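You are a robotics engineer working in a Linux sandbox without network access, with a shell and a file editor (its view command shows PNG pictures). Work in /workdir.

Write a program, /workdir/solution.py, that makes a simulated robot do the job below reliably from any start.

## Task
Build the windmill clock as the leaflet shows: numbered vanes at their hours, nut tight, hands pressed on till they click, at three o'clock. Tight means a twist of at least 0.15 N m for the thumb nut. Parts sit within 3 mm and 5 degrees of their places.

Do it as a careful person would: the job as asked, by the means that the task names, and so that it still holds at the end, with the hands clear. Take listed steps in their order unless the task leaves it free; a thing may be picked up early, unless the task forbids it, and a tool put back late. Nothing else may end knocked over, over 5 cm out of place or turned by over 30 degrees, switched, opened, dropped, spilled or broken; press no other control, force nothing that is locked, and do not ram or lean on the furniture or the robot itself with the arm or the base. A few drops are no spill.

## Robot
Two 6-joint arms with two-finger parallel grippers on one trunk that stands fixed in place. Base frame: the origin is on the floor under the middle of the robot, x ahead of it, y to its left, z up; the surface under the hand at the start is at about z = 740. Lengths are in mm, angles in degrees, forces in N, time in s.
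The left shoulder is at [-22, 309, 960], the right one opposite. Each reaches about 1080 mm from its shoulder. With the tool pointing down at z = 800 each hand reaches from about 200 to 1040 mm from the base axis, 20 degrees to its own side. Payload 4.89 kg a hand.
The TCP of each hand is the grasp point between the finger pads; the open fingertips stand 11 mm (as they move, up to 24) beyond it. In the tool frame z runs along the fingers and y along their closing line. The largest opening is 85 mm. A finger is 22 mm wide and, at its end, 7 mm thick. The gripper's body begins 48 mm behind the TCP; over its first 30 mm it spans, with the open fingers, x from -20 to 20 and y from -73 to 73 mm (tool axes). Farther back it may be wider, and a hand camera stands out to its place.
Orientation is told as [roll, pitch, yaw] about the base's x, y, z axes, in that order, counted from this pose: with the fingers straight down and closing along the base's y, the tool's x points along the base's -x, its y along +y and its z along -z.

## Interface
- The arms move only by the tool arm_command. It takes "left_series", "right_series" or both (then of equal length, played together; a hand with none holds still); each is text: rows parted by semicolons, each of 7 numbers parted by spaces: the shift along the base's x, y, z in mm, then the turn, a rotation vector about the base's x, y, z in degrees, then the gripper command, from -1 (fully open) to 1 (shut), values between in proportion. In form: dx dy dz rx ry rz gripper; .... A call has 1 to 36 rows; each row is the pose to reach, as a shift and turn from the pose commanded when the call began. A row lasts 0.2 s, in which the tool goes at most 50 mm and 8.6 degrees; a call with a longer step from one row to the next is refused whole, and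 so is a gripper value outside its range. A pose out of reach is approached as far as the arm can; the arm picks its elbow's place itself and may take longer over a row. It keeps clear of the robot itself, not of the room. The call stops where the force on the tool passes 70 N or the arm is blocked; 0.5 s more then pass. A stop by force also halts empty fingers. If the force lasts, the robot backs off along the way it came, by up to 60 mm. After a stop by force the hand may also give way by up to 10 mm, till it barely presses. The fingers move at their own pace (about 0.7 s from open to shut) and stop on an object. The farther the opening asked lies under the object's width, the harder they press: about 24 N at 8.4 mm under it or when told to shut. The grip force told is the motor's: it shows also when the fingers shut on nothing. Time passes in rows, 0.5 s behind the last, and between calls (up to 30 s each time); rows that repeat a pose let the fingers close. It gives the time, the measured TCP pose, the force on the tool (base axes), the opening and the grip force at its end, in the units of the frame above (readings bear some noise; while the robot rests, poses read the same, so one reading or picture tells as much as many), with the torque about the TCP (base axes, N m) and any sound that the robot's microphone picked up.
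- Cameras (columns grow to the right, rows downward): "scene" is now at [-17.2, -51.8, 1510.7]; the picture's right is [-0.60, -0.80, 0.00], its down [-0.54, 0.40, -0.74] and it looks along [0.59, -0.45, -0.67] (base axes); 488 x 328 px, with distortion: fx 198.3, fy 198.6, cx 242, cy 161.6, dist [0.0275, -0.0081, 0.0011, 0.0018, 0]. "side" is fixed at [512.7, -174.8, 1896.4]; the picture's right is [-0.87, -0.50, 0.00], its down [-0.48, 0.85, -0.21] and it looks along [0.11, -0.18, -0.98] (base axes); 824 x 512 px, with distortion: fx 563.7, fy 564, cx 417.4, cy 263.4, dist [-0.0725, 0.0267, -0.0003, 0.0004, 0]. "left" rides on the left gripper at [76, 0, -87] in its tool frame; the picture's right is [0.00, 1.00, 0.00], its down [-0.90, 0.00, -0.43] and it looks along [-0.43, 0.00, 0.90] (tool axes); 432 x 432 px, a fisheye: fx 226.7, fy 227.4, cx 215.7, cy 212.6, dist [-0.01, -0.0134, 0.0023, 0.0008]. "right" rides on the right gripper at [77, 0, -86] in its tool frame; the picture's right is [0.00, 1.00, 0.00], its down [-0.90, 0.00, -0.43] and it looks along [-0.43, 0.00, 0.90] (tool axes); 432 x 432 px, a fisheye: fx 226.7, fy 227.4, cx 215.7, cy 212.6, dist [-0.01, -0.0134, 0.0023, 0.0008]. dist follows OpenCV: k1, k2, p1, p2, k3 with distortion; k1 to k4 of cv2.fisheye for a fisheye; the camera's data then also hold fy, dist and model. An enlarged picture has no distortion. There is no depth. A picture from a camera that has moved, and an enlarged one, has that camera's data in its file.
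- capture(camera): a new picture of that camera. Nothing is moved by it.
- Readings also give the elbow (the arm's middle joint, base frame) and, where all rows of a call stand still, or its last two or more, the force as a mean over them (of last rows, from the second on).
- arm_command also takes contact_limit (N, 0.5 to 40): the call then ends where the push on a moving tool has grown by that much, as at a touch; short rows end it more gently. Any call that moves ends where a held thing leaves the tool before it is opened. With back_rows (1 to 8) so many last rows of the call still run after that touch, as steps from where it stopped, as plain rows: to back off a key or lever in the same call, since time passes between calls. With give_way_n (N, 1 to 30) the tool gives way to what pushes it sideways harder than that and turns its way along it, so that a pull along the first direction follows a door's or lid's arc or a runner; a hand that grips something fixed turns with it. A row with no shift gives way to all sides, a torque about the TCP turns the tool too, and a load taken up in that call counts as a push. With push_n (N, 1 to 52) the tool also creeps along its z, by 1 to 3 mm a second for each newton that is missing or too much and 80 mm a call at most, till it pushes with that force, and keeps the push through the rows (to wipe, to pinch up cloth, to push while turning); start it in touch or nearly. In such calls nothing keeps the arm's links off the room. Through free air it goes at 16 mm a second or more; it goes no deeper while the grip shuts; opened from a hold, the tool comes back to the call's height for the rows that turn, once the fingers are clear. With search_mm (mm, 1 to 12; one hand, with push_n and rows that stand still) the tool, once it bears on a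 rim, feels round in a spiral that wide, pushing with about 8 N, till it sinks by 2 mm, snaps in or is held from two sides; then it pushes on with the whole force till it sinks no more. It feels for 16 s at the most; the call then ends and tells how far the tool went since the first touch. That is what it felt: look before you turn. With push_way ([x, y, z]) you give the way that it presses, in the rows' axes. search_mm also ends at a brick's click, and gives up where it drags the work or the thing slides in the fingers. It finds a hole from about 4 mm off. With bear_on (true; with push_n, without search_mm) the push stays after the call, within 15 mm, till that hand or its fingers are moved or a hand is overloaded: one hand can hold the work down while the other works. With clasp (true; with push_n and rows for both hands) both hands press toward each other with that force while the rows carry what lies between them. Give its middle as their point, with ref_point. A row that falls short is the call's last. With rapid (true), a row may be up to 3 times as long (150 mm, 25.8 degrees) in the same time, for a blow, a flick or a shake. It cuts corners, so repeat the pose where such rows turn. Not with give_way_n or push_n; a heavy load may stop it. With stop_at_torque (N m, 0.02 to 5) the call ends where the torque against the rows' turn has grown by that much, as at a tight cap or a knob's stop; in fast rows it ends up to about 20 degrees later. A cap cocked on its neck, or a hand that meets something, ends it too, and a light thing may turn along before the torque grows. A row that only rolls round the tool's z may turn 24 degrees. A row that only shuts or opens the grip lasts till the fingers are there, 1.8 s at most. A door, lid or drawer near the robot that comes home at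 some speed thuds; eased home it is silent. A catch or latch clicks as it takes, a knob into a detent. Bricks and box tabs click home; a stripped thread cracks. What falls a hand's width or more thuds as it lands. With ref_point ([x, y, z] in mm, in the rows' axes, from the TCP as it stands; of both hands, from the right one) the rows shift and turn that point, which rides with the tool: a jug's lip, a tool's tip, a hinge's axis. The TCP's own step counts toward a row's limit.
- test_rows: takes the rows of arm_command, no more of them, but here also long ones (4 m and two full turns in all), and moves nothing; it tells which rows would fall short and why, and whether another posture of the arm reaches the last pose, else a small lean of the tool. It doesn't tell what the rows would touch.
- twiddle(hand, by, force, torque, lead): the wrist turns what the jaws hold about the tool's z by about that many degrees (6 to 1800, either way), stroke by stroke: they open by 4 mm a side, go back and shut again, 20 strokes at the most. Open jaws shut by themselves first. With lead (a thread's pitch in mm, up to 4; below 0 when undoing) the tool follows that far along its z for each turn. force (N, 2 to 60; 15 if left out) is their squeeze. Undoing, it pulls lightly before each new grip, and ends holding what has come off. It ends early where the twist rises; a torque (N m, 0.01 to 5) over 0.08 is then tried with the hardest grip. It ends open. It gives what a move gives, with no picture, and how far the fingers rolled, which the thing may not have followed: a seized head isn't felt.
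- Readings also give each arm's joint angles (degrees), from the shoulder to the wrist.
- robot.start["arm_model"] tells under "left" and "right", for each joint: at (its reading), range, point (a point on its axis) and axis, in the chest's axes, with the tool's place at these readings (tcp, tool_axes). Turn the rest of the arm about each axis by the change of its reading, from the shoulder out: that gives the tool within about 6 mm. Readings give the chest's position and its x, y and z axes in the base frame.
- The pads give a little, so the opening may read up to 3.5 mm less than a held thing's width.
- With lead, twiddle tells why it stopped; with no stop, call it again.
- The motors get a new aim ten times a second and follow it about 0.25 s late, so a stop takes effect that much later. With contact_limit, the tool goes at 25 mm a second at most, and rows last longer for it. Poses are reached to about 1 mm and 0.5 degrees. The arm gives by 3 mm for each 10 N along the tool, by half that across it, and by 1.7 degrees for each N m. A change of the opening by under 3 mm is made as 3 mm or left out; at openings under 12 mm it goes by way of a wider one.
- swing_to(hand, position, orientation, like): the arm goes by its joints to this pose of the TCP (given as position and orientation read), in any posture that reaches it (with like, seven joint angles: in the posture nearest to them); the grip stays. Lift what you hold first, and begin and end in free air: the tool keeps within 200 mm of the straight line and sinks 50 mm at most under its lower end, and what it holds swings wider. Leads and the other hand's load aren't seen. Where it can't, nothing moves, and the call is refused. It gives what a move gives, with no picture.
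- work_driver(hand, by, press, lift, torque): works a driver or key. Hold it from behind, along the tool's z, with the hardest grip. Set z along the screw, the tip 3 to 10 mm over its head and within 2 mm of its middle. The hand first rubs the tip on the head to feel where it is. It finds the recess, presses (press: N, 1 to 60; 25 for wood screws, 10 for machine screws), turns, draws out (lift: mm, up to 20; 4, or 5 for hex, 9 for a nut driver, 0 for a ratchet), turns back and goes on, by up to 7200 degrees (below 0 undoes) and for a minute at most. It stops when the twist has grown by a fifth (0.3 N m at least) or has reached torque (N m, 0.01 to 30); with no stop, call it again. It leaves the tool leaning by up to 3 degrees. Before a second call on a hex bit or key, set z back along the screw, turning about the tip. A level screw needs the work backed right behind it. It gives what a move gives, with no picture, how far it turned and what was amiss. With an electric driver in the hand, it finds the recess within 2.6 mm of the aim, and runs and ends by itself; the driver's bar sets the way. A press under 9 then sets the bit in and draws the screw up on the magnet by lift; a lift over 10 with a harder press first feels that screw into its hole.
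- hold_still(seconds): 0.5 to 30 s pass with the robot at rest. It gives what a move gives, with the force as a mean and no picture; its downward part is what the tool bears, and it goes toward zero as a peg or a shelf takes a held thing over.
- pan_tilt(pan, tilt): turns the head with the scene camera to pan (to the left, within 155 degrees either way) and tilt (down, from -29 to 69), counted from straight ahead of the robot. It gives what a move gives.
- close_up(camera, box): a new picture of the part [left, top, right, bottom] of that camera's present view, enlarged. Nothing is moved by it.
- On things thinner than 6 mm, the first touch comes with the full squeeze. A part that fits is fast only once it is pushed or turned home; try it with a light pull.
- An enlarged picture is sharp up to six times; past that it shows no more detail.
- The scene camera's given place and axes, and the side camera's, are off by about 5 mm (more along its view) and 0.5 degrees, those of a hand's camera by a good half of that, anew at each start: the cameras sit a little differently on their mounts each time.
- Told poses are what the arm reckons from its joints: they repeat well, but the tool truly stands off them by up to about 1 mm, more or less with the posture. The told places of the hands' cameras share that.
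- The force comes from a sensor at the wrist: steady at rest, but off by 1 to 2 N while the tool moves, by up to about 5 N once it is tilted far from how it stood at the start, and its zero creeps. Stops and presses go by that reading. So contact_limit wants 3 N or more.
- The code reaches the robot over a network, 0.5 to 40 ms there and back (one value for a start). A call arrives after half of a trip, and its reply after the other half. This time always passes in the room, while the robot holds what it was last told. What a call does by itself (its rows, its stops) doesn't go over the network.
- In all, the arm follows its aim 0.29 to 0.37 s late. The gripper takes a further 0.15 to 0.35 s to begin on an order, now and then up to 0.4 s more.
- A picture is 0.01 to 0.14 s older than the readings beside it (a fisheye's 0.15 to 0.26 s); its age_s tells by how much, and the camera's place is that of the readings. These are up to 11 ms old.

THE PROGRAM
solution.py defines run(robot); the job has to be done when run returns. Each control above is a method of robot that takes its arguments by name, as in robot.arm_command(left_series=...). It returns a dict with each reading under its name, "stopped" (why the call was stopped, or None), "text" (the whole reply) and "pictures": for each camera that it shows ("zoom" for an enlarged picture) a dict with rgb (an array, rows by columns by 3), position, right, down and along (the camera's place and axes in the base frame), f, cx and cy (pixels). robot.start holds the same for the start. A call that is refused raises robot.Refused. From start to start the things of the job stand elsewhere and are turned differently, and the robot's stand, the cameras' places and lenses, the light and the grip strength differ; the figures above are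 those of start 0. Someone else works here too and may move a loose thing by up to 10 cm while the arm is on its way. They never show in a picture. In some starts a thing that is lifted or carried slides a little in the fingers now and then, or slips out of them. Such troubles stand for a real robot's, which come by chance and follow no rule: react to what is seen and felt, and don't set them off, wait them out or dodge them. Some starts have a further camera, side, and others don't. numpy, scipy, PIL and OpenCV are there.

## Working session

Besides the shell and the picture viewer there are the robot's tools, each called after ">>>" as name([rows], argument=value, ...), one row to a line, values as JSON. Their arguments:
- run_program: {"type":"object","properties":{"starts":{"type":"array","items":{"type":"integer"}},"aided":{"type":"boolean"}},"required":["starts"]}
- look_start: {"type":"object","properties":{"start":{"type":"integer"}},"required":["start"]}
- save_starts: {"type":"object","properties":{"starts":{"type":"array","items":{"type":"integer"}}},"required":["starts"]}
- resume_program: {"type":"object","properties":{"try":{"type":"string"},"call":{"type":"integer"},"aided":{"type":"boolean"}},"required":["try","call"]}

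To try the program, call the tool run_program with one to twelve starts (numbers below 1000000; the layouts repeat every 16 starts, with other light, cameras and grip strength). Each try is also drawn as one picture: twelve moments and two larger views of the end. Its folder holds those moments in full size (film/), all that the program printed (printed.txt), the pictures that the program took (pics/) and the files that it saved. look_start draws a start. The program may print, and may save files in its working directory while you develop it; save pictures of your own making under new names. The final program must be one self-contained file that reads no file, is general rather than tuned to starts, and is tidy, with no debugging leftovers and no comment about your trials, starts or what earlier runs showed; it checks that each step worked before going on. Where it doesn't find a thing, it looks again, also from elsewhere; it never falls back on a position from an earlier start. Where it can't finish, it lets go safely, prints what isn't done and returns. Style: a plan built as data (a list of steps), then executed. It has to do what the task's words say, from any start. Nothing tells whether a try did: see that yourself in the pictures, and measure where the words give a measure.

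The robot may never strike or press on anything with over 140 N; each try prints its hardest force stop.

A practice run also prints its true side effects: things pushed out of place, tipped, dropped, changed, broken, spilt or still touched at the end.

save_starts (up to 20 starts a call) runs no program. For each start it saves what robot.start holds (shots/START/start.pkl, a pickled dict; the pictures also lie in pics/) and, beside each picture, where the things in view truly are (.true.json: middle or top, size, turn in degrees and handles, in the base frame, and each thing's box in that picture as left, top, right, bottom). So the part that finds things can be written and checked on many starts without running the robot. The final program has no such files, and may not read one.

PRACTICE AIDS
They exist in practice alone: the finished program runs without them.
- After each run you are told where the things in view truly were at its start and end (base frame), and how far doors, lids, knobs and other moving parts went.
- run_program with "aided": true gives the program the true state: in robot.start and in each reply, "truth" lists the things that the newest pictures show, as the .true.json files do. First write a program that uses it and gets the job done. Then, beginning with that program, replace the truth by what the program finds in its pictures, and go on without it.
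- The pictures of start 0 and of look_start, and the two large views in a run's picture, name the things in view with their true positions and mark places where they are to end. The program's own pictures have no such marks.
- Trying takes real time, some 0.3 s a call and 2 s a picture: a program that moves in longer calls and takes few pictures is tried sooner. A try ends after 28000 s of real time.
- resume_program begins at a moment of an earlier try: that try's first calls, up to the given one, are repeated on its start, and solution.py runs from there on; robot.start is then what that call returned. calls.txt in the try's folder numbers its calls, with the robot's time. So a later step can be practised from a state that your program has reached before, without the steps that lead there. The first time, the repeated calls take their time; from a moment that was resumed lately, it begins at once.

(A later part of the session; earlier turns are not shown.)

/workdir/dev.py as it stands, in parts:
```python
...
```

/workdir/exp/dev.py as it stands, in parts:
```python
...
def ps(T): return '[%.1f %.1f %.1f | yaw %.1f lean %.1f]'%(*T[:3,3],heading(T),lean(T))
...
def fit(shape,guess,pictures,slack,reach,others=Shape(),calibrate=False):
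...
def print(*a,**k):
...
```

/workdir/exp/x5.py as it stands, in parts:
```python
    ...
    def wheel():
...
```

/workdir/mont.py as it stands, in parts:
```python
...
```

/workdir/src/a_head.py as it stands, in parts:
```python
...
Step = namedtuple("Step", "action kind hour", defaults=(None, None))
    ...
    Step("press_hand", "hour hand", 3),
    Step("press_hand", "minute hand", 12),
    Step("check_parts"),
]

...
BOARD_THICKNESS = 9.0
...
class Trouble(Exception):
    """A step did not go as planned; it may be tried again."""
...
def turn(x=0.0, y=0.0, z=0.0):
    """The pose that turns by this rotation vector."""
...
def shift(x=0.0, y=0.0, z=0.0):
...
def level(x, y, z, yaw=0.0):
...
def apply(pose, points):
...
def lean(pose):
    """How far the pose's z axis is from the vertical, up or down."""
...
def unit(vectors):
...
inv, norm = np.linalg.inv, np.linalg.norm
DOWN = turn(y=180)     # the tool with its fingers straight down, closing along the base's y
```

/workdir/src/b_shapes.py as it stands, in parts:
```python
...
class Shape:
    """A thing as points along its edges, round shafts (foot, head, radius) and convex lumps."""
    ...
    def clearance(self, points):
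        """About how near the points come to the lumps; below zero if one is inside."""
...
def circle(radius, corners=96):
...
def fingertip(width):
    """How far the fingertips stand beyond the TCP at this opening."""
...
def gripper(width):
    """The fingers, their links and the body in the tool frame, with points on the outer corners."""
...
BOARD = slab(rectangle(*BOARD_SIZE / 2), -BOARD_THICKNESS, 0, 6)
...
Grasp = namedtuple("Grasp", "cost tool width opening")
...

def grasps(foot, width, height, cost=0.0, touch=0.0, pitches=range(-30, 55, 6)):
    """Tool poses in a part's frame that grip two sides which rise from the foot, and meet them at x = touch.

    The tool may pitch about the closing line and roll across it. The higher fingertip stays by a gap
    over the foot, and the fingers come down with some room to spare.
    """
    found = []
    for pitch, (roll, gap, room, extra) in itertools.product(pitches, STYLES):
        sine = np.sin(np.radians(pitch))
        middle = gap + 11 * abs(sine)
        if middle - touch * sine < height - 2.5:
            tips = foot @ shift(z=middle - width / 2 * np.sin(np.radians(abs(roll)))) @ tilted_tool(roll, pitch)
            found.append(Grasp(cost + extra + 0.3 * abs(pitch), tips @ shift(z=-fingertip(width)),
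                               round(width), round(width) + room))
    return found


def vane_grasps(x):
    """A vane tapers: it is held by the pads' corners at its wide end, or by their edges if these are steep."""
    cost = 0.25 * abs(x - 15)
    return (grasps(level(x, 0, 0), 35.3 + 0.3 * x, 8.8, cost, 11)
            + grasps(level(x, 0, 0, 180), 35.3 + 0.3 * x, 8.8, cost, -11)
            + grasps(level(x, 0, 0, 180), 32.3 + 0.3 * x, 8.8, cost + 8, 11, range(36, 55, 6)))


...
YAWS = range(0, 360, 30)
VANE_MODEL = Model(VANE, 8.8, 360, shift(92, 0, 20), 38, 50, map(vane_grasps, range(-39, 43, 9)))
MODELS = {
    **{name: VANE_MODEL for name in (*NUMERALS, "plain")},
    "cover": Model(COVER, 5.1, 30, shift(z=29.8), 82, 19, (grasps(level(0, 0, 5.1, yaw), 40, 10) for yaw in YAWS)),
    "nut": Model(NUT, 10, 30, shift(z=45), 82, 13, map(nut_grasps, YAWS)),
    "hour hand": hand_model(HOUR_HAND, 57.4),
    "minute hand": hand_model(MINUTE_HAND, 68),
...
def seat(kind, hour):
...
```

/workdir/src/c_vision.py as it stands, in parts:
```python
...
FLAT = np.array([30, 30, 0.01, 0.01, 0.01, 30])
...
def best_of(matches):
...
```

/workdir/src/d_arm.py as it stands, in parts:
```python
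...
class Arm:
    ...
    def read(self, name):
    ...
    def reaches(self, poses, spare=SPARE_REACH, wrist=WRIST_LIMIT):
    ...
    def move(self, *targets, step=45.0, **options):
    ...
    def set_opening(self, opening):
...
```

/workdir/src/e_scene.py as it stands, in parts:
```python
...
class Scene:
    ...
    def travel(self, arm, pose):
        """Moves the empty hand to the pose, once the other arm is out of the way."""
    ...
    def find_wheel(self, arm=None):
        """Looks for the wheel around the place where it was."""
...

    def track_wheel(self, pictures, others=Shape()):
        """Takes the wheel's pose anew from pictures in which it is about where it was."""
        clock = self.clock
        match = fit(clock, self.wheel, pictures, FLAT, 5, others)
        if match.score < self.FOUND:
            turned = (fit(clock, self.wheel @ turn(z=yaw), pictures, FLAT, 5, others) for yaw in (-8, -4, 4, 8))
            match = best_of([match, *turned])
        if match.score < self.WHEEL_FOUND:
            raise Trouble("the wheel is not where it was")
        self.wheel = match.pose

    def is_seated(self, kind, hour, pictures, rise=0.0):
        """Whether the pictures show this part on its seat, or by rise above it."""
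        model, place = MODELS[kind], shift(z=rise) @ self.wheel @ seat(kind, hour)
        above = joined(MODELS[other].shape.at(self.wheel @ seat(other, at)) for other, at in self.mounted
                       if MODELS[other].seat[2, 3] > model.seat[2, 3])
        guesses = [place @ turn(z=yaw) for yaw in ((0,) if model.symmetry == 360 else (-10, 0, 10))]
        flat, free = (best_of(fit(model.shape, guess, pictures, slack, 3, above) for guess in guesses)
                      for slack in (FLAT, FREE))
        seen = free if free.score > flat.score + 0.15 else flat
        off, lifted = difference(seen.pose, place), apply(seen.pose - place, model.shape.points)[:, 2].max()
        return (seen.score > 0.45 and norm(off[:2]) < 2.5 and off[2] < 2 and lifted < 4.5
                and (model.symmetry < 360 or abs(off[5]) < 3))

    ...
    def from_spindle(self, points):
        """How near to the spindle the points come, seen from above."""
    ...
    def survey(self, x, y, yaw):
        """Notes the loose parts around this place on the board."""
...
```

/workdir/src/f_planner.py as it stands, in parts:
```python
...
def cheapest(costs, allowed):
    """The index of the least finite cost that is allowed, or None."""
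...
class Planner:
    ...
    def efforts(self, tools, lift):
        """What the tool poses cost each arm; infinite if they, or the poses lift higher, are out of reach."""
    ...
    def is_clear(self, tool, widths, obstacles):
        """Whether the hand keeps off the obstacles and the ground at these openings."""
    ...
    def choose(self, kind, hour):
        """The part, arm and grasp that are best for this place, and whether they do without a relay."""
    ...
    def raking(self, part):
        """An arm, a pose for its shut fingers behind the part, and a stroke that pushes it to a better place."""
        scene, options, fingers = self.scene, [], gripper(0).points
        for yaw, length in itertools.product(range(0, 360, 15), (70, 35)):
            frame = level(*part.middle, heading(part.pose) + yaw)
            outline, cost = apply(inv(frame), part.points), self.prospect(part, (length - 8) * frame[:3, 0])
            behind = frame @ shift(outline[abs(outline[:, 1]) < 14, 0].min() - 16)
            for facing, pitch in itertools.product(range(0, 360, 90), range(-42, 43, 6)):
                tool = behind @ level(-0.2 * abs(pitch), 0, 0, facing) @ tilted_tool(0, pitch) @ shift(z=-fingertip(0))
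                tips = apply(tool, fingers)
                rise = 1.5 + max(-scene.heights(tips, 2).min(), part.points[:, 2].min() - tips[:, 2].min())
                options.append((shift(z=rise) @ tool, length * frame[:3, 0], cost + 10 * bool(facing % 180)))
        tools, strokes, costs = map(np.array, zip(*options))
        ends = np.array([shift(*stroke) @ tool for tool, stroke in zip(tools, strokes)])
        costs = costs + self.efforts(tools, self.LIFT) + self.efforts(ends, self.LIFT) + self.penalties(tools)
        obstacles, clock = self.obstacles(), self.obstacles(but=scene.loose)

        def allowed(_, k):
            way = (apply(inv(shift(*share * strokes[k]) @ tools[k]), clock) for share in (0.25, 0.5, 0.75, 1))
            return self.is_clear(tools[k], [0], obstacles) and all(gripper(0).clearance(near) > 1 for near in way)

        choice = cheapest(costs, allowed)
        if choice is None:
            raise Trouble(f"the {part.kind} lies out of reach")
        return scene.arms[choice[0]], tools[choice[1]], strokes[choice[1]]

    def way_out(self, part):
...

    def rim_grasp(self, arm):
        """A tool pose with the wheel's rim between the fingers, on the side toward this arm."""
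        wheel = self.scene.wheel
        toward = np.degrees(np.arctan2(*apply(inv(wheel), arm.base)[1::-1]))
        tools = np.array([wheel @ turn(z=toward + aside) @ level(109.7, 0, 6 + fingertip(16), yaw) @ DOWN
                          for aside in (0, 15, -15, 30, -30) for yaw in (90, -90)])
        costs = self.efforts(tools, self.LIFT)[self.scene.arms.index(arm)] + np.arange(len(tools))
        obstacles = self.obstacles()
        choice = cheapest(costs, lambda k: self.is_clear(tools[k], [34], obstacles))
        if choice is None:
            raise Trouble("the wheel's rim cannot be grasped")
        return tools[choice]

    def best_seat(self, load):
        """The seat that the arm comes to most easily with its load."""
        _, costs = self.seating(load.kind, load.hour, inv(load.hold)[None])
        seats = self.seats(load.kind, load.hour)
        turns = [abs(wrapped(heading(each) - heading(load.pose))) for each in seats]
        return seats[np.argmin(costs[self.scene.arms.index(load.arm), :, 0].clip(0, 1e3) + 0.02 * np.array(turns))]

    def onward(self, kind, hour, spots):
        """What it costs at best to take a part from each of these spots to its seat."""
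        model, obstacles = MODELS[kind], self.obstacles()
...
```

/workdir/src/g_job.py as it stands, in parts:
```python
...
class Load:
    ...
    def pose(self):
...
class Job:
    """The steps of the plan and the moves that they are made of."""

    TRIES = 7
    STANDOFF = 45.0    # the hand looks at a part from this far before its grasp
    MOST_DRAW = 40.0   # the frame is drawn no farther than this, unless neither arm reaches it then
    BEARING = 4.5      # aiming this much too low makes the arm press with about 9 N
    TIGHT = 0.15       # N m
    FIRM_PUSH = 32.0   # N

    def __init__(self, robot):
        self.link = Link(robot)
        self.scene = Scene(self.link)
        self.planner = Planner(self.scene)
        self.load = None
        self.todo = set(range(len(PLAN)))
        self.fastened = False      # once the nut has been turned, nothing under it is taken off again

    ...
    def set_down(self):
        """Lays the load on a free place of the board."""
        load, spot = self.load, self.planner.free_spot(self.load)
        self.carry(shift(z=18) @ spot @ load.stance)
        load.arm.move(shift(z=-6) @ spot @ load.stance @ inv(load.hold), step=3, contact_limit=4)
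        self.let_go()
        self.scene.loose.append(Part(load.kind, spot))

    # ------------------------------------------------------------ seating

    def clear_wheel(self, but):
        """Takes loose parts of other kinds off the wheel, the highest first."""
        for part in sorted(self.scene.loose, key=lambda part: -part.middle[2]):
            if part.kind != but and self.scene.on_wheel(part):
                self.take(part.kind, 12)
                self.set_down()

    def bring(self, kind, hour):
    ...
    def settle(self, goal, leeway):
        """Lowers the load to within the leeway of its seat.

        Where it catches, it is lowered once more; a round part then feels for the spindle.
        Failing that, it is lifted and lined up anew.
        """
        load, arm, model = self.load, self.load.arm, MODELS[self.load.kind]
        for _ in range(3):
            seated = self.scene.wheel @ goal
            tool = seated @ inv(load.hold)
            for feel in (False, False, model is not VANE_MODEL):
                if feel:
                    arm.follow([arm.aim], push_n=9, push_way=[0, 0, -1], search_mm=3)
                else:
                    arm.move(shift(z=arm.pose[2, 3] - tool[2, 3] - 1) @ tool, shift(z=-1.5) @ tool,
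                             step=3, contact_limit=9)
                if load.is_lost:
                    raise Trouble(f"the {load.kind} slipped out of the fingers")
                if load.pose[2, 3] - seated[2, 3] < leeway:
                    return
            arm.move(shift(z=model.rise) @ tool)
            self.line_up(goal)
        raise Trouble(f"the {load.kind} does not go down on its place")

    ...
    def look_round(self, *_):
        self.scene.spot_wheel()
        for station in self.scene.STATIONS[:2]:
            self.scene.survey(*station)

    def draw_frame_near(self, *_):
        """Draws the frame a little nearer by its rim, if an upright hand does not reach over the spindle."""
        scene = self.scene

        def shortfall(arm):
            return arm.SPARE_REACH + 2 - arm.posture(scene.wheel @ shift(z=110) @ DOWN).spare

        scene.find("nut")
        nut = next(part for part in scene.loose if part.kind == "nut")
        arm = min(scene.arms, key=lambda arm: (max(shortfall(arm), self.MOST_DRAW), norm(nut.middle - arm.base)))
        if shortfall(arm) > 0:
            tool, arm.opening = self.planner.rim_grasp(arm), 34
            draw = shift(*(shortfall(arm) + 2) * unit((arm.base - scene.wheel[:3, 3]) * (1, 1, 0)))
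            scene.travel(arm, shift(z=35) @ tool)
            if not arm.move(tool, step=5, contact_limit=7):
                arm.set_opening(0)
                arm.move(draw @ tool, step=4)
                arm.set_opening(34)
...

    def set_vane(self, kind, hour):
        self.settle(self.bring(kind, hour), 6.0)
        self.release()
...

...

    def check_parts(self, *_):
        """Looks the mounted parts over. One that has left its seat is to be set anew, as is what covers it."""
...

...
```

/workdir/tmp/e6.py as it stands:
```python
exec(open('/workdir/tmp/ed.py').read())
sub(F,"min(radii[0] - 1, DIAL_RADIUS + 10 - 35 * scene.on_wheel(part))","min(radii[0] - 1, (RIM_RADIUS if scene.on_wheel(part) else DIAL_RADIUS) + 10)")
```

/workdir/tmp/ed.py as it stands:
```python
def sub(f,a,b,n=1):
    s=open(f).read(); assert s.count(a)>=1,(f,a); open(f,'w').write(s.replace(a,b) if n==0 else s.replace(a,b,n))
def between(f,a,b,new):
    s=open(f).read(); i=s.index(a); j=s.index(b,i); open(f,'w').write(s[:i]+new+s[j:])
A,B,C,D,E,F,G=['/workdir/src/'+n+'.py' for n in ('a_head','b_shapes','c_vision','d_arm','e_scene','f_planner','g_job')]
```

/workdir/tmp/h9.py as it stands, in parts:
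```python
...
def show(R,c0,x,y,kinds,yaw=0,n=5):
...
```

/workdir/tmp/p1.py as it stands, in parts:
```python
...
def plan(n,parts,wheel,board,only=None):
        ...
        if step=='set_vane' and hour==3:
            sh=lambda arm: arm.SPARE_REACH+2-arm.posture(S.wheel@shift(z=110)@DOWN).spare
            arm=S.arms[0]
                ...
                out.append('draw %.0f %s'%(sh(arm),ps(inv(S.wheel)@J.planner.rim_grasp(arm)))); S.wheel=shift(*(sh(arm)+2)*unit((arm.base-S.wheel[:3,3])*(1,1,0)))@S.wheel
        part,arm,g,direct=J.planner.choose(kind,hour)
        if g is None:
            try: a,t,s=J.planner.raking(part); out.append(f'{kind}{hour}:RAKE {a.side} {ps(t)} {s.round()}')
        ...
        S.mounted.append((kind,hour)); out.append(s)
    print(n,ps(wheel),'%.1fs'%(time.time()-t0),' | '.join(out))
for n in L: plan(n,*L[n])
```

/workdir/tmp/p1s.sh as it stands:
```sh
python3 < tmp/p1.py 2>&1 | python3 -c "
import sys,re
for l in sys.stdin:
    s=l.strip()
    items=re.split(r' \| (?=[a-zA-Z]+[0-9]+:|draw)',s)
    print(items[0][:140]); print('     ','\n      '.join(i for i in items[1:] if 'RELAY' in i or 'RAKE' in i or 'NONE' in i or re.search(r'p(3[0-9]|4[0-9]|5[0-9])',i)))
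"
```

```bash
cd /workdir && cat > tmp/e7.py <<'EOF'
exec(open('/workdir/tmp/ed.py').read())
sub(A,'''    Step("press_hand", "minute hand", 12),
''','''    Step("press_hand", "minute hand", 12),
    Step("put_frame_back"),
''')
sub(B,"pitches=range(-30, 55, 6)):","pitches=(*range(-30, 55, 6), -9, 9)):")
sub(B,"if middle - touch * sine < height - 2.5:","if middle - touch * sine < height - 3.4:")
sub(B,"cost + 8, 11, range(36, 55, 6)))","cost + 40, 11, (48, 54)))")
sub(B,'''"""A vane tapers: it is held by the pads' corners at its wide end, or by their edges if these are steep."""''',
      '''"""A vane tapers: the pads' corners hold it toward its wide end, or, less surely, their edges if steep."""''')
sub(B,"shift(92, 0, 20), 38, 50,","shift(92, 0, 20), 38, 19,")

between(E,'    def track_wheel(','    def is_seated(','''    def track_wheel(self, pictures, others=Shape()):
        """Takes the wheel's pose anew from pictures in which it is about where it was.

        Others hide a part of it and cast shadows on the rest: then less of it has to show.
        """
        clock = self.clock
        match = fit(clock, self.wheel, pictures, FLAT, 5, others)
        if match.score < self.FOUND:
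            moves = [turn(z=yaw) for yaw in (-8, -4, 4, 8)] + [shift(*step) for step in circle(7, 6)]
            guesses = [match.pose] + [self.wheel @ move for move in moves]
            match = best_of([match] + [fit(clock, guess, pictures, FLAT, 5, others) for guess in guesses])
        if match.score < self.WHEEL_FOUND - 0.1 * bool(others.lumps):
            raise Trouble("the wheel is not where it was")
        self.wheel = match.pose

''')

sub(F,'''        obstacles, clock = self.obstacles(), self.obstacles(but=scene.loose)

        def allowed(_, k):
            way = (apply(inv(shift(*share * strokes[k]) @ tools[k]), clock) for share in (0.25, 0.5, 0.75, 1))
            return self.is_clear(tools[k], [0], obstacles) and all(gripper(0).clearance(near) > 1 for near in way)

        choice = cheapest(costs, allowed)
        if choice is None:
            raise Trouble(f"the {part.kind} lies out of reach")
        return scene.arms[choice[0]], tools[choice[1]], strokes[choice[1]]
''','''        obstacles = self.obstacles()
        fixed = np.vstack([self.obstacles(but=scene.loose), apply(scene.board, BOARD.points)])

        def free_share(k):
            """How much of a stroke the fingers make before they would meet the clock or the board's edge."""
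            ahead = (shift(*strokes[k] * count / 16) @ tools[k] for count in range(1, 17))
            clear = (gripper(0).clearance(apply(inv(tool), fixed)) > 0.5 for tool in ahead)
            return sum(itertools.takewhile(bool, clear)) / 16

        choice = cheapest(costs, lambda _, k: self.is_clear(tools[k], [0], obstacles) and free_share(k) > 0.5)
        if choice is None:
            raise Trouble(f"the {part.kind} lies out of reach")
        a, k = choice
        return scene.arms[a], tools[k], free_share(k) * strokes[k]
''')
between(F,'    def rim_grasp(','    def best_seat(','''    def working_place(self):
        """Where the frame is to stand, well on the board, so that a nearly upright hand reaches every seat."""
        scene, firm = self.scene, VANE_MODEL.tools[VANE_MODEL.costs < 3]
        tools = np.array([shift(z=VANE_MODEL.rise) @ seat("plain", hour) @ firm for hour in range(1, 12)])
        place, nearer = scene.wheel, shift(*unit(scene.wheel[:3, 3] * (-1, -1, 0)) * 4)
        while (not np.any([arm.reaches(place @ tools, 22) for arm in scene.arms], axis=(0, 2)).all()
               and scene.heights(place[:3, 3], -85) < BOARD_THICKNESS / 2):
            place = nearer @ place
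        return place

    def handle(self, place):
        """An arm and a grasp to slide the frame to this place: on the rim's near side, or on a vane's end there."""
        scene, obstacles = self.scene, self.obstacles()
        options = [Grasp(0, turn(z=angle) @ level(109.7, 0, 6 + fingertip(16), yaw) @ DOWN, 16, 34)
                   for angle in range(0, 360, 15) for yaw in (90, -90)]
        options += [grasp._replace(tool=seat(kind, hour) @ grasp.tool) for kind, hour in scene.mounted
                    if MODELS[kind] is VANE_MODEL for grasp in vane_grasps(42) if lean(grasp.tool) < 1]
        tools = np.array([grasp.tool for grasp in options])
        costs = self.efforts(scene.wheel @ tools, self.LIFT) + self.efforts(place @ tools, self.LIFT)
        costs += [grasp.cost + 0.5 * norm((place @ grasp.tool)[:2, 3]) for grasp in options]
        costs += np.array([3 * (arm is not scene.working) for arm in scene.arms])[:, None]
        choice = cheapest(costs, lambda _, k: self.is_clear(scene.wheel @ tools[k], [options[k].opening], obstacles))
        if choice is None:
            raise Trouble("the frame cannot be grasped")
        return scene.arms[choice[0]], options[choice[1]]

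''')

sub(G,'''    MOST_DRAW = 40.0   # the frame is drawn no farther than this, unless neither arm reaches it then
''','')
sub(G,'''        self.load = None
        self.todo''','''        self.load = None
        self.home = None           # where the frame stood at first
        self.todo''')
between(G,'    def draw_frame_near(','    def set_vane(','''    def draw_frame_near(self, *_):
        self.slide_frame(self.planner.working_place(), 8)

''')
sub(G,'''            self.scene.survey(*station)

    def draw''','''            self.scene.survey(*station)
        self.home = self.scene.wheel

    def draw''')
sub(G,'''    def check_parts(self''','''    def put_frame_back(self, *_):
        self.slide_frame(self.home, 15)

    def check_parts(self''')
sub(G,'''    # ------------------------------------------------------------ seating
''','''    def slide_frame(self, place, leeway):
        """Slides the frame along the board to this place, unless it stands within the leeway of it."""
        scene = self.scene
        if scene.from_spindle(place[None, :3, 3]) > leeway:
            arm, grasp = self.planner.handle(place)
            tool, arm.opening = scene.wheel @ grasp.tool, grasp.opening
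            scene.travel(arm, shift(z=35) @ tool)
            if not arm.move(tool, step=5, contact_limit=7):
                arm.set_opening(0)
                arm.move(place @ grasp.tool, step=4, contact_limit=20)
                arm.set_opening(grasp.opening)
            arm.move(shift(z=35) @ arm.aim)
            scene.find_wheel()
        if scene.from_spindle(place[None, :3, 3]) > leeway:
            raise Trouble("the frame did not come along")

    # ------------------------------------------------------------ seating
''')
sub(G,'''        Where it catches, it is lowered once more; a round part then feels for the spindle.
        Failing that, it is lifted and lined up anew.
        """
        load, arm, model = self.load, self.load.arm, MODELS[self.load.kind]
        for _ in range(3):
            seated = self.scene.wheel @ goal
''','''        Where it catches, it is lowered once more; a round part then feels for the spindle.
        Failing that, it is lifted and lined up anew. Once it has sunk past a catch, the leeway is wider,
        for it may have slid down in the fingers.
        """
        load, arm, model = self.load, self.load.arm, MODELS[self.load.kind]
        for _ in range(3):
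            seated, heights = self.scene.wheel @ goal, []
''')
sub(G,'''                if load.pose[2, 3] - seated[2, 3] < leeway:
''','''                heights.append(load.pose[2, 3] - seated[2, 3])
                if heights[-1] < leeway + 3 * (heights[0] - heights[-1] > 4.5):
''')
s=open('/workdir/tmp/p1.py').read()
i=s.index("            sh=lambda"); j=s.index("        part,arm,g,direct=J.planner.choose(kind,hour)\n        if g is None")
s=s[:i]+'''            place=J.planner.working_place(); d=norm((place-S.wheel)[:3,3])
            if d>8: a,g=J.planner.handle(place); out.append('draw %.0f %s %s RAKE'%(d,a.side,ps(g.tool))); S.wheel=place
'''+s[j:]
s=s.replace("    print(n,ps(wheel)","    a,g=J.planner.handle(wheel); out.append('draw back %s %s RAKE'%(a.side,ps(g.tool)))\n    print(n,ps(wheel)")
open('/workdir/tmp/p1.py','w').write(s)
EOF
python3 tmp/e7.py && sed -i "s/p(3\[0-9\]|4/p(1[2-9]|2[0-9]|3[0-9]|4/" tmp/p1s.sh && bash tmp/p1s.sh
```

```text
1 [834.6 -14.3 748.7 | yaw 0.4 lean 0.0] 1.2s draw 28 right [-109.7 0.0 30.0 | yaw 90.0 lean 0.0] RAKE
      pla11:l x15 p9 c3 RELAY[40.0 380.0 0.0 | yaw 30.0 lean 0.0] 0.3s l p6 True
      nut12:r x-1 p30 c19 RELAY[-40.0 -200.0 0.0 | yaw 120.0 lean 0.0] 0.4s r p0 True
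      draw back right [-134.0 -0.0 42.5 | yaw 180.0 lean 0.0] RAKE
10 [650.2 -459.6 749.9 | yaw -45.7 lean 0.0] 1.0s III3:r x15 p0 c0
      pla10:r x33 p18 c10
      pla11:r x15 p48 c54 RELAY[0.1 220.0 0.0 | yaw 0.0 lean 0.0] 0.2s r p0 True
      nut12:r x-1 p30 c19 RELAY[-60.0 -260.0 0.0 | yaw 60.0 lean 0.0] 0.4s r p0 True
      draw back right [-134.0 -0.0 42.5 | yaw 0.0 lean 0.0] RAKE
2 [785.2 35.2 749.4 | yaw 0.1 lean 0.0] 1.1s III3:l x15 p0 c0
      pla10:r x15 p0 c0 RELAY[-60.0 -239.9 0.0 | yaw 90.0 lean 0.0] 0.4s l p0 True
      pla11:l x-12 p22 c53 RELAY[100.0 260.0 0.0 | yaw -120.0 lean 0.0] 0.3s l p0 True
      draw back right [-134.0 -0.0 42.5 | yaw 180.0 lean 0.0] RAKE
5 [834.3 34.2 749.4 | yaw -0.0 lean 0.0] 0.6s draw 36 right [-109.7 0.0 30.0 | yaw 90.0 lean 0.0] RAKE
      pla11:r x15 p0 c0 RELAY[-80.0 -220.0 -0.0 | yaw 150.0 lean 0.0] 0.3s l p0 True
      min12:r x0 p12 c11
      draw back right [-134.0 -0.0 42.5 | yaw 180.0 lean 0.0] RAKE
6 [835.3 -14.5 749.9 | yaw -0.2 lean 0.0] 0.7s draw 28 right [-109.7 0.0 30.0 | yaw 90.0 lean 0.0] RAKE
      pla10:l x15 p18 c5
      plain11:RAKE left [1017.5 470.6 769.2 | yaw 43.3 lean 42.0] [-35. -33.   0.]
      draw back right [-134.0 -0.0 42.5 | yaw 0.0 lean 0.0] RAKE
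7 [835.9 -15.0 748.7 | yaw -0.1 lean 0.0] 0.7s draw 28 right [-109.7 0.0 30.0 | yaw 90.0 lean 0.0] RAKE
      pla11:l x15 p18 c5 RELAY[-60.1 200.0 0.0 | yaw 180.0 lean 0.0] 0.3s l p6 True
      cov12:r x0 p18 c5
      draw back right [-134.0 -0.0 42.5 | yaw 180.0 lean 0.0] RAKE
9 [834.6 35.1 749.6 | yaw 0.1 lean 0.0] 0.7s draw 36 right [-109.7 0.0 30.0 | yaw 90.0 lean 0.0] RAKE
      pla11:r x15 p0 c0 RELAY[-80.0 -220.0 0.0 | yaw 150.0 lean 0.0] 0.3s l p0 True
      draw back right [-134.0 -0.0 42.5 | yaw 180.0 lean 0.0] RAKE
0 [651.0 -460.8 749.8 | yaw -45.4 lean 0.0] 0.7s III3:r x15 p0 c0
      pla11:r x-3 p50 c102 RELAY[40.0 280.0 0.0 | yaw -30.0 lean 0.0] 0.3s r p0 True
      draw back right [-134.0 -0.0 42.5 | yaw 0.0 lean 0.0] RAKE
13 [884.6 35.1 749.6 | yaw 0.1 lean 0.0] 0.6s draw 88 right [-109.7 0.0 30.0 | yaw 90.0 lean 0.0] RAKE
      pla11:l x15 p9 c3 RELAY[-80.0 240.0 -0.0 | yaw -120.0 lean 0.0] 0.2s l p0 True
      cov12:r x0 p12 c4
      draw back right [-134.0 -0.0 42.5 | yaw 180.0 lean 0.0] RAKE
14 [884.6 -14.9 749.6 | yaw 0.1 lean 0.0] 0.6s draw 76 right [-109.7 0.0 30.0 | yaw 90.0 lean 0.0] RAKE
      pla11:l x15 p12 c4 RELAY[-80.0 220.0 0.0 | yaw 150.0 lean 0.0] 0.3s l p6 True
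      draw back right [-134.0 -0.0 42.5 | yaw 180.0 lean 0.0] RAKE
```

```bash
cd /workdir && ls && wc -l src/* && cat mk.sh && cat exp/dev.py
```

```text
__pycache__
dev.py
exp
lab.py
meas.py
meas2.py
mk.sh
mont.py
pics
runs
shots
show.py
solution.py
src
start0
tmp
   99 src/a_head.py
  280 src/b_shapes.py
  226 src/c_vision.py
  148 src/d_arm.py
  347 src/e_scene.py
  222 src/f_planner.py
  427 src/g_job.py
 1749 total
#!/bin/bash
# mk.sh            -> final solution ; mk.sh dev 'python lines' [file] -> with harness
cd /workdir
cat src/[a-g]_*.py > solution.py
if [ "$1" = dev ]; then cat exp/dev.py >> solution.py; [ -n "$3" ] && cat "$3" >> solution.py; echo "$2" >> solution.py; fi
python3 -m py_compile solution.py && wc -l solution.py


# ======================= development harness (not part of the solution)
import time as _time, pickle as _pickle, traceback as _tb, sys as _sys, json as _json, os as _os
_LOG=open('log.txt','w',buffering=1); _META=[]; _STATES={}; _T0=_time.time()
def ps(T): return '[%.1f %.1f %.1f | yaw %.1f lean %.1f]'%(*T[:3,3],heading(T),lean(T))
def pd(v): return '('+' '.join('%.1f'%x for x in v)+')'
def log(*a): print(*a,file=_LOG)
class Spy:
    def __init__(s, robot, n=0):
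        s._r=robot; s.start=robot.start; s.Refused=robot.Refused; s.last=robot.start; s.n=n
    def __getattr__(s, name):
        f=getattr(s._r,name)
        def call(**kw):
            fr=_sys._getframe(1); names=[]
            while fr and len(names)<40: names.append(fr.f_code.co_name); fr=fr.f_back
            tag='<'.join([n for n in names if n not in ('call','follow','move','picture','<lambda>','<listcomp>','wrapper','travel','<genexpr>')][:2])
            try: r=f(**kw)
            except s.Refused as e: log('REFUSED',name,tag,e); raise
            s.n+=1
            if name in ('close_up','capture'):
                d=dict(list(r['pictures'].values())[0]); d.pop('rgb'); c=kw['camera']; d.update(cam=c,tag=tag,box=kw.get('box'),call=s.n)
                if c in ('left','right'):
                    spin=Rotation.from_euler('xyz',s.last[c+'_orientation'],degrees=True).as_matrix()
                    d.update(tool=rigid(spin,s.last[c+'_position'])@DOWN,width=s.last[c+'_width'])
                    d['mount']=[a.camera.mount for a in _JOB.scene.arms if a.side==c][0]
                    d.update(wheel=_JOB.scene.wheel,board=_JOB.scene.board,mounted=list(_JOB.scene.mounted),loose=[(p.kind,p.pose) for p in _JOB.scene.loose],
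                             load=_JOB.load and (_JOB.load.kind,_JOB.load.hold))
                _META.append(d); log('#%d'%s.n,'pic',c,tag)
            else:
                s.last=r; h=kw.get('hand') or ('left' if 'left_series' in kw else 'right' if 'right_series' in kw else (_JOB.scene.working.side if _JOB.scene.working else 'right'))
                opts={k:v for k,v in kw.items() if not k.endswith('series') and k!='hand'}
                if name!='hold_still' or r.get('heard') or r['stopped'] or 'nut' in tag or 'press' in tag:
                    log('#%d'%s.n,'t%.0f/%.0f'%(r['t'],_time.time()-_T0),name[:4],h[0],tag,opts or '',pd(r[h+'_position']),pd(r[h+'_orientation']),'w',r[h+'_width'],'F',pd(r.get(h+'_mean force',r[h+'_wrist_force'])),'Mz',r[h+'_torque'][2],
                        r.get('heard') or '',('STOP '+r['stopped'][:150]) if r['stopped'] else '')
                extra=[l for l in r['text'].split('\n') if not any(l.startswith(k) for k in ('left','right','t:','chest','head','heard','stopped'))]
                if extra and any(extra): log('   text:',' / '.join(extra)[:500])
            return r
        return call
_fit=fit
def fit(shape,guess,pictures,slack,reach,others=Shape(),calibrate=False):
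    m=_fit(shape,guess,pictures,slack,reach,others,calibrate); who=_sys._getframe(1).f_code.co_name
    if who=='<genexpr>': who=_sys._getframe(2).f_code.co_name
    if who in ('measure_load','track_wheel','is_seated','survey'): log('     fit',who,len(shape.points),'%.2f'%m.score,ps(m.pose),pd(difference(m.pose,guess)))
    return m
def _wrap(cls,name,show):
    f=getattr(cls,name)
    def wrapper(self,*a,**k):
        t=_time.process_time(); r=f(self,*a,**k); log('  ==',name,show(self,a,r),'cpu %.1f'%(_time.process_time()-t)); return r
    setattr(cls,name,wrapper)
_wrap(Scene,'survey',lambda s,a,r:(a,[(p.kind,ps(p.pose),round(p.score,2)) for p in s.loose]))
_wrap(Scene,'examine',lambda s,a,r:r and (r.kind,ps(r.pose),round(r.score,2),pd(difference(r.pose,a[0].pose))))
_wrap(Scene,'calibrate',lambda s,a,r:(ps(s.wheel),pd(difference(a[0].camera.mount,np.eye(4)))))
_wrap(Scene,'find_wheel',lambda s,a,r:ps(s.wheel))
_wrap(Planner,'choose',lambda s,a,r:r[2] and (a,ps(r[0].pose),r[1].side,ps(r[2].tool),r[2].cost,r[2].width,r[2].opening,r[3]))
_wrap(Planner,'free_spot',lambda s,a,r:ps(r))
_wrap(Job,'settle',lambda s,a,r:'%.1f'%(s.load.pose[2,3]-(s.scene.wheel@a[0])[2,3]))
_wrap(Job,'point',lambda s,a,r:pd(difference(s.load.pose,s.scene.wheel@a[0])))
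def _state(job):
    S=job.scene
    return dict(todo=set(job.todo),fastened=job.fastened,wheel=S.wheel,board=S.board,mounted=list(S.mounted),loose=[(p.kind,p.pose,p.score) for p in S.loose],leads=list(S.leads),working=S.working and S.working.side,
        arms={a.side:dict(aim=a.aim,opening=a.opening,mount=a.camera.mount,calibrated=a.calibrated) for a in S.arms},
        load=job.load and (job.load.arm.side,job.load.kind,job.load.hour,job.load.hold))
def _restore(job,st):
    S=job.scene; A={a.side:a for a in S.arms}
    S.wheel,S.board,S.mounted,S.leads,S.working=st['wheel'],st['board'],st['mounted'],st['leads'],A.get(st['working'])
    S.loose=[Part(*p) for p in st['loose']]; job.fastened=st.get('fastened',('nut',12) in S.mounted)
    for k,v in st['arms'].items(): a=A[k]; a.aim,a.opening,a.camera.mount,a.calibrated=v['aim'],v['opening'],v['mount'],v['calibrated']
    if st['load']: job.load=Load(A[st['load'][0]],*st['load'][1:])
def checkpoint(job,index):
    spy=job.link.robot; _STATES[spy.n]=dict(_state(job),index=index,reading={k:v for k,v in spy.last.items() if k!='pictures'})
    _pickle.dump(dict(states=_STATES,meta=_META,start=spy.start),open('dev.pkl','wb'))
STOP_AT=None; RESUME=None; EXPERIMENT=None
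def run(robot):
    global _JOB
    index=0
    if RESUME:
        old=_pickle.load(open('/workdir/runs/%s/dev.pkl'%RESUME[0],'rb')); st=old['states'][RESUME[1]]
        spy=Spy(robot,RESUME[1]); spy.start=old['start']; job=_JOB=Job(spy); spy.last=job.link.reading=st['reading']; _restore(job,st); index=RESUME[2] if len(RESUME)>2 else st['index']
    else:
        spy=Spy(robot); job=_JOB=Job(spy)
    job.todo=set(range(index,len(PLAN)))
    if RESUME and len(RESUME)==2 and 'todo' in st: job.todo=set(st['todo'])
    class Stop(Exception): pass
    perform=job.perform
    def traced(step):
        nonlocal index
        index=min(job.todo); checkpoint(job,index); log('STEP',index,describe(step),'call',spy.n)
        if step.action==STOP_AT or index==STOP_AT: raise Stop
        perform(step)
    job.perform=traced
    try:
        if EXPERIMENT: EXPERIMENT(job)
        else:
            job.work(); index=min(job.todo,default=len(PLAN))
            checkpoint(job,index); log('END',index,'call',spy.n)
            job.withdraw()
    except Stop: pass
    except BaseException: print(_tb.format_exc()[-700:]); log(_tb.format_exc())
    checkpoint(job,index) if spy.n not in _STATES else None
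    print('reached step',index,'of',len(PLAN),'calls',spy.n,'t',spy.last['t'],'real',int(_time.time()-_T0))
_print=print
def print(*a,**k):
    _print(*a,**k)
    if 'file' not in k: _print('PRINT',*a,file=_LOG)
_wrap(Planner,'raking',lambda s,a,r:(r[0].side,ps(r[1]),pd(r[2])))
_wrap(Scene,'amiss',lambda s,a,r:r)
_wrap(Job,'nip_up',lambda s,a,r:r)
```

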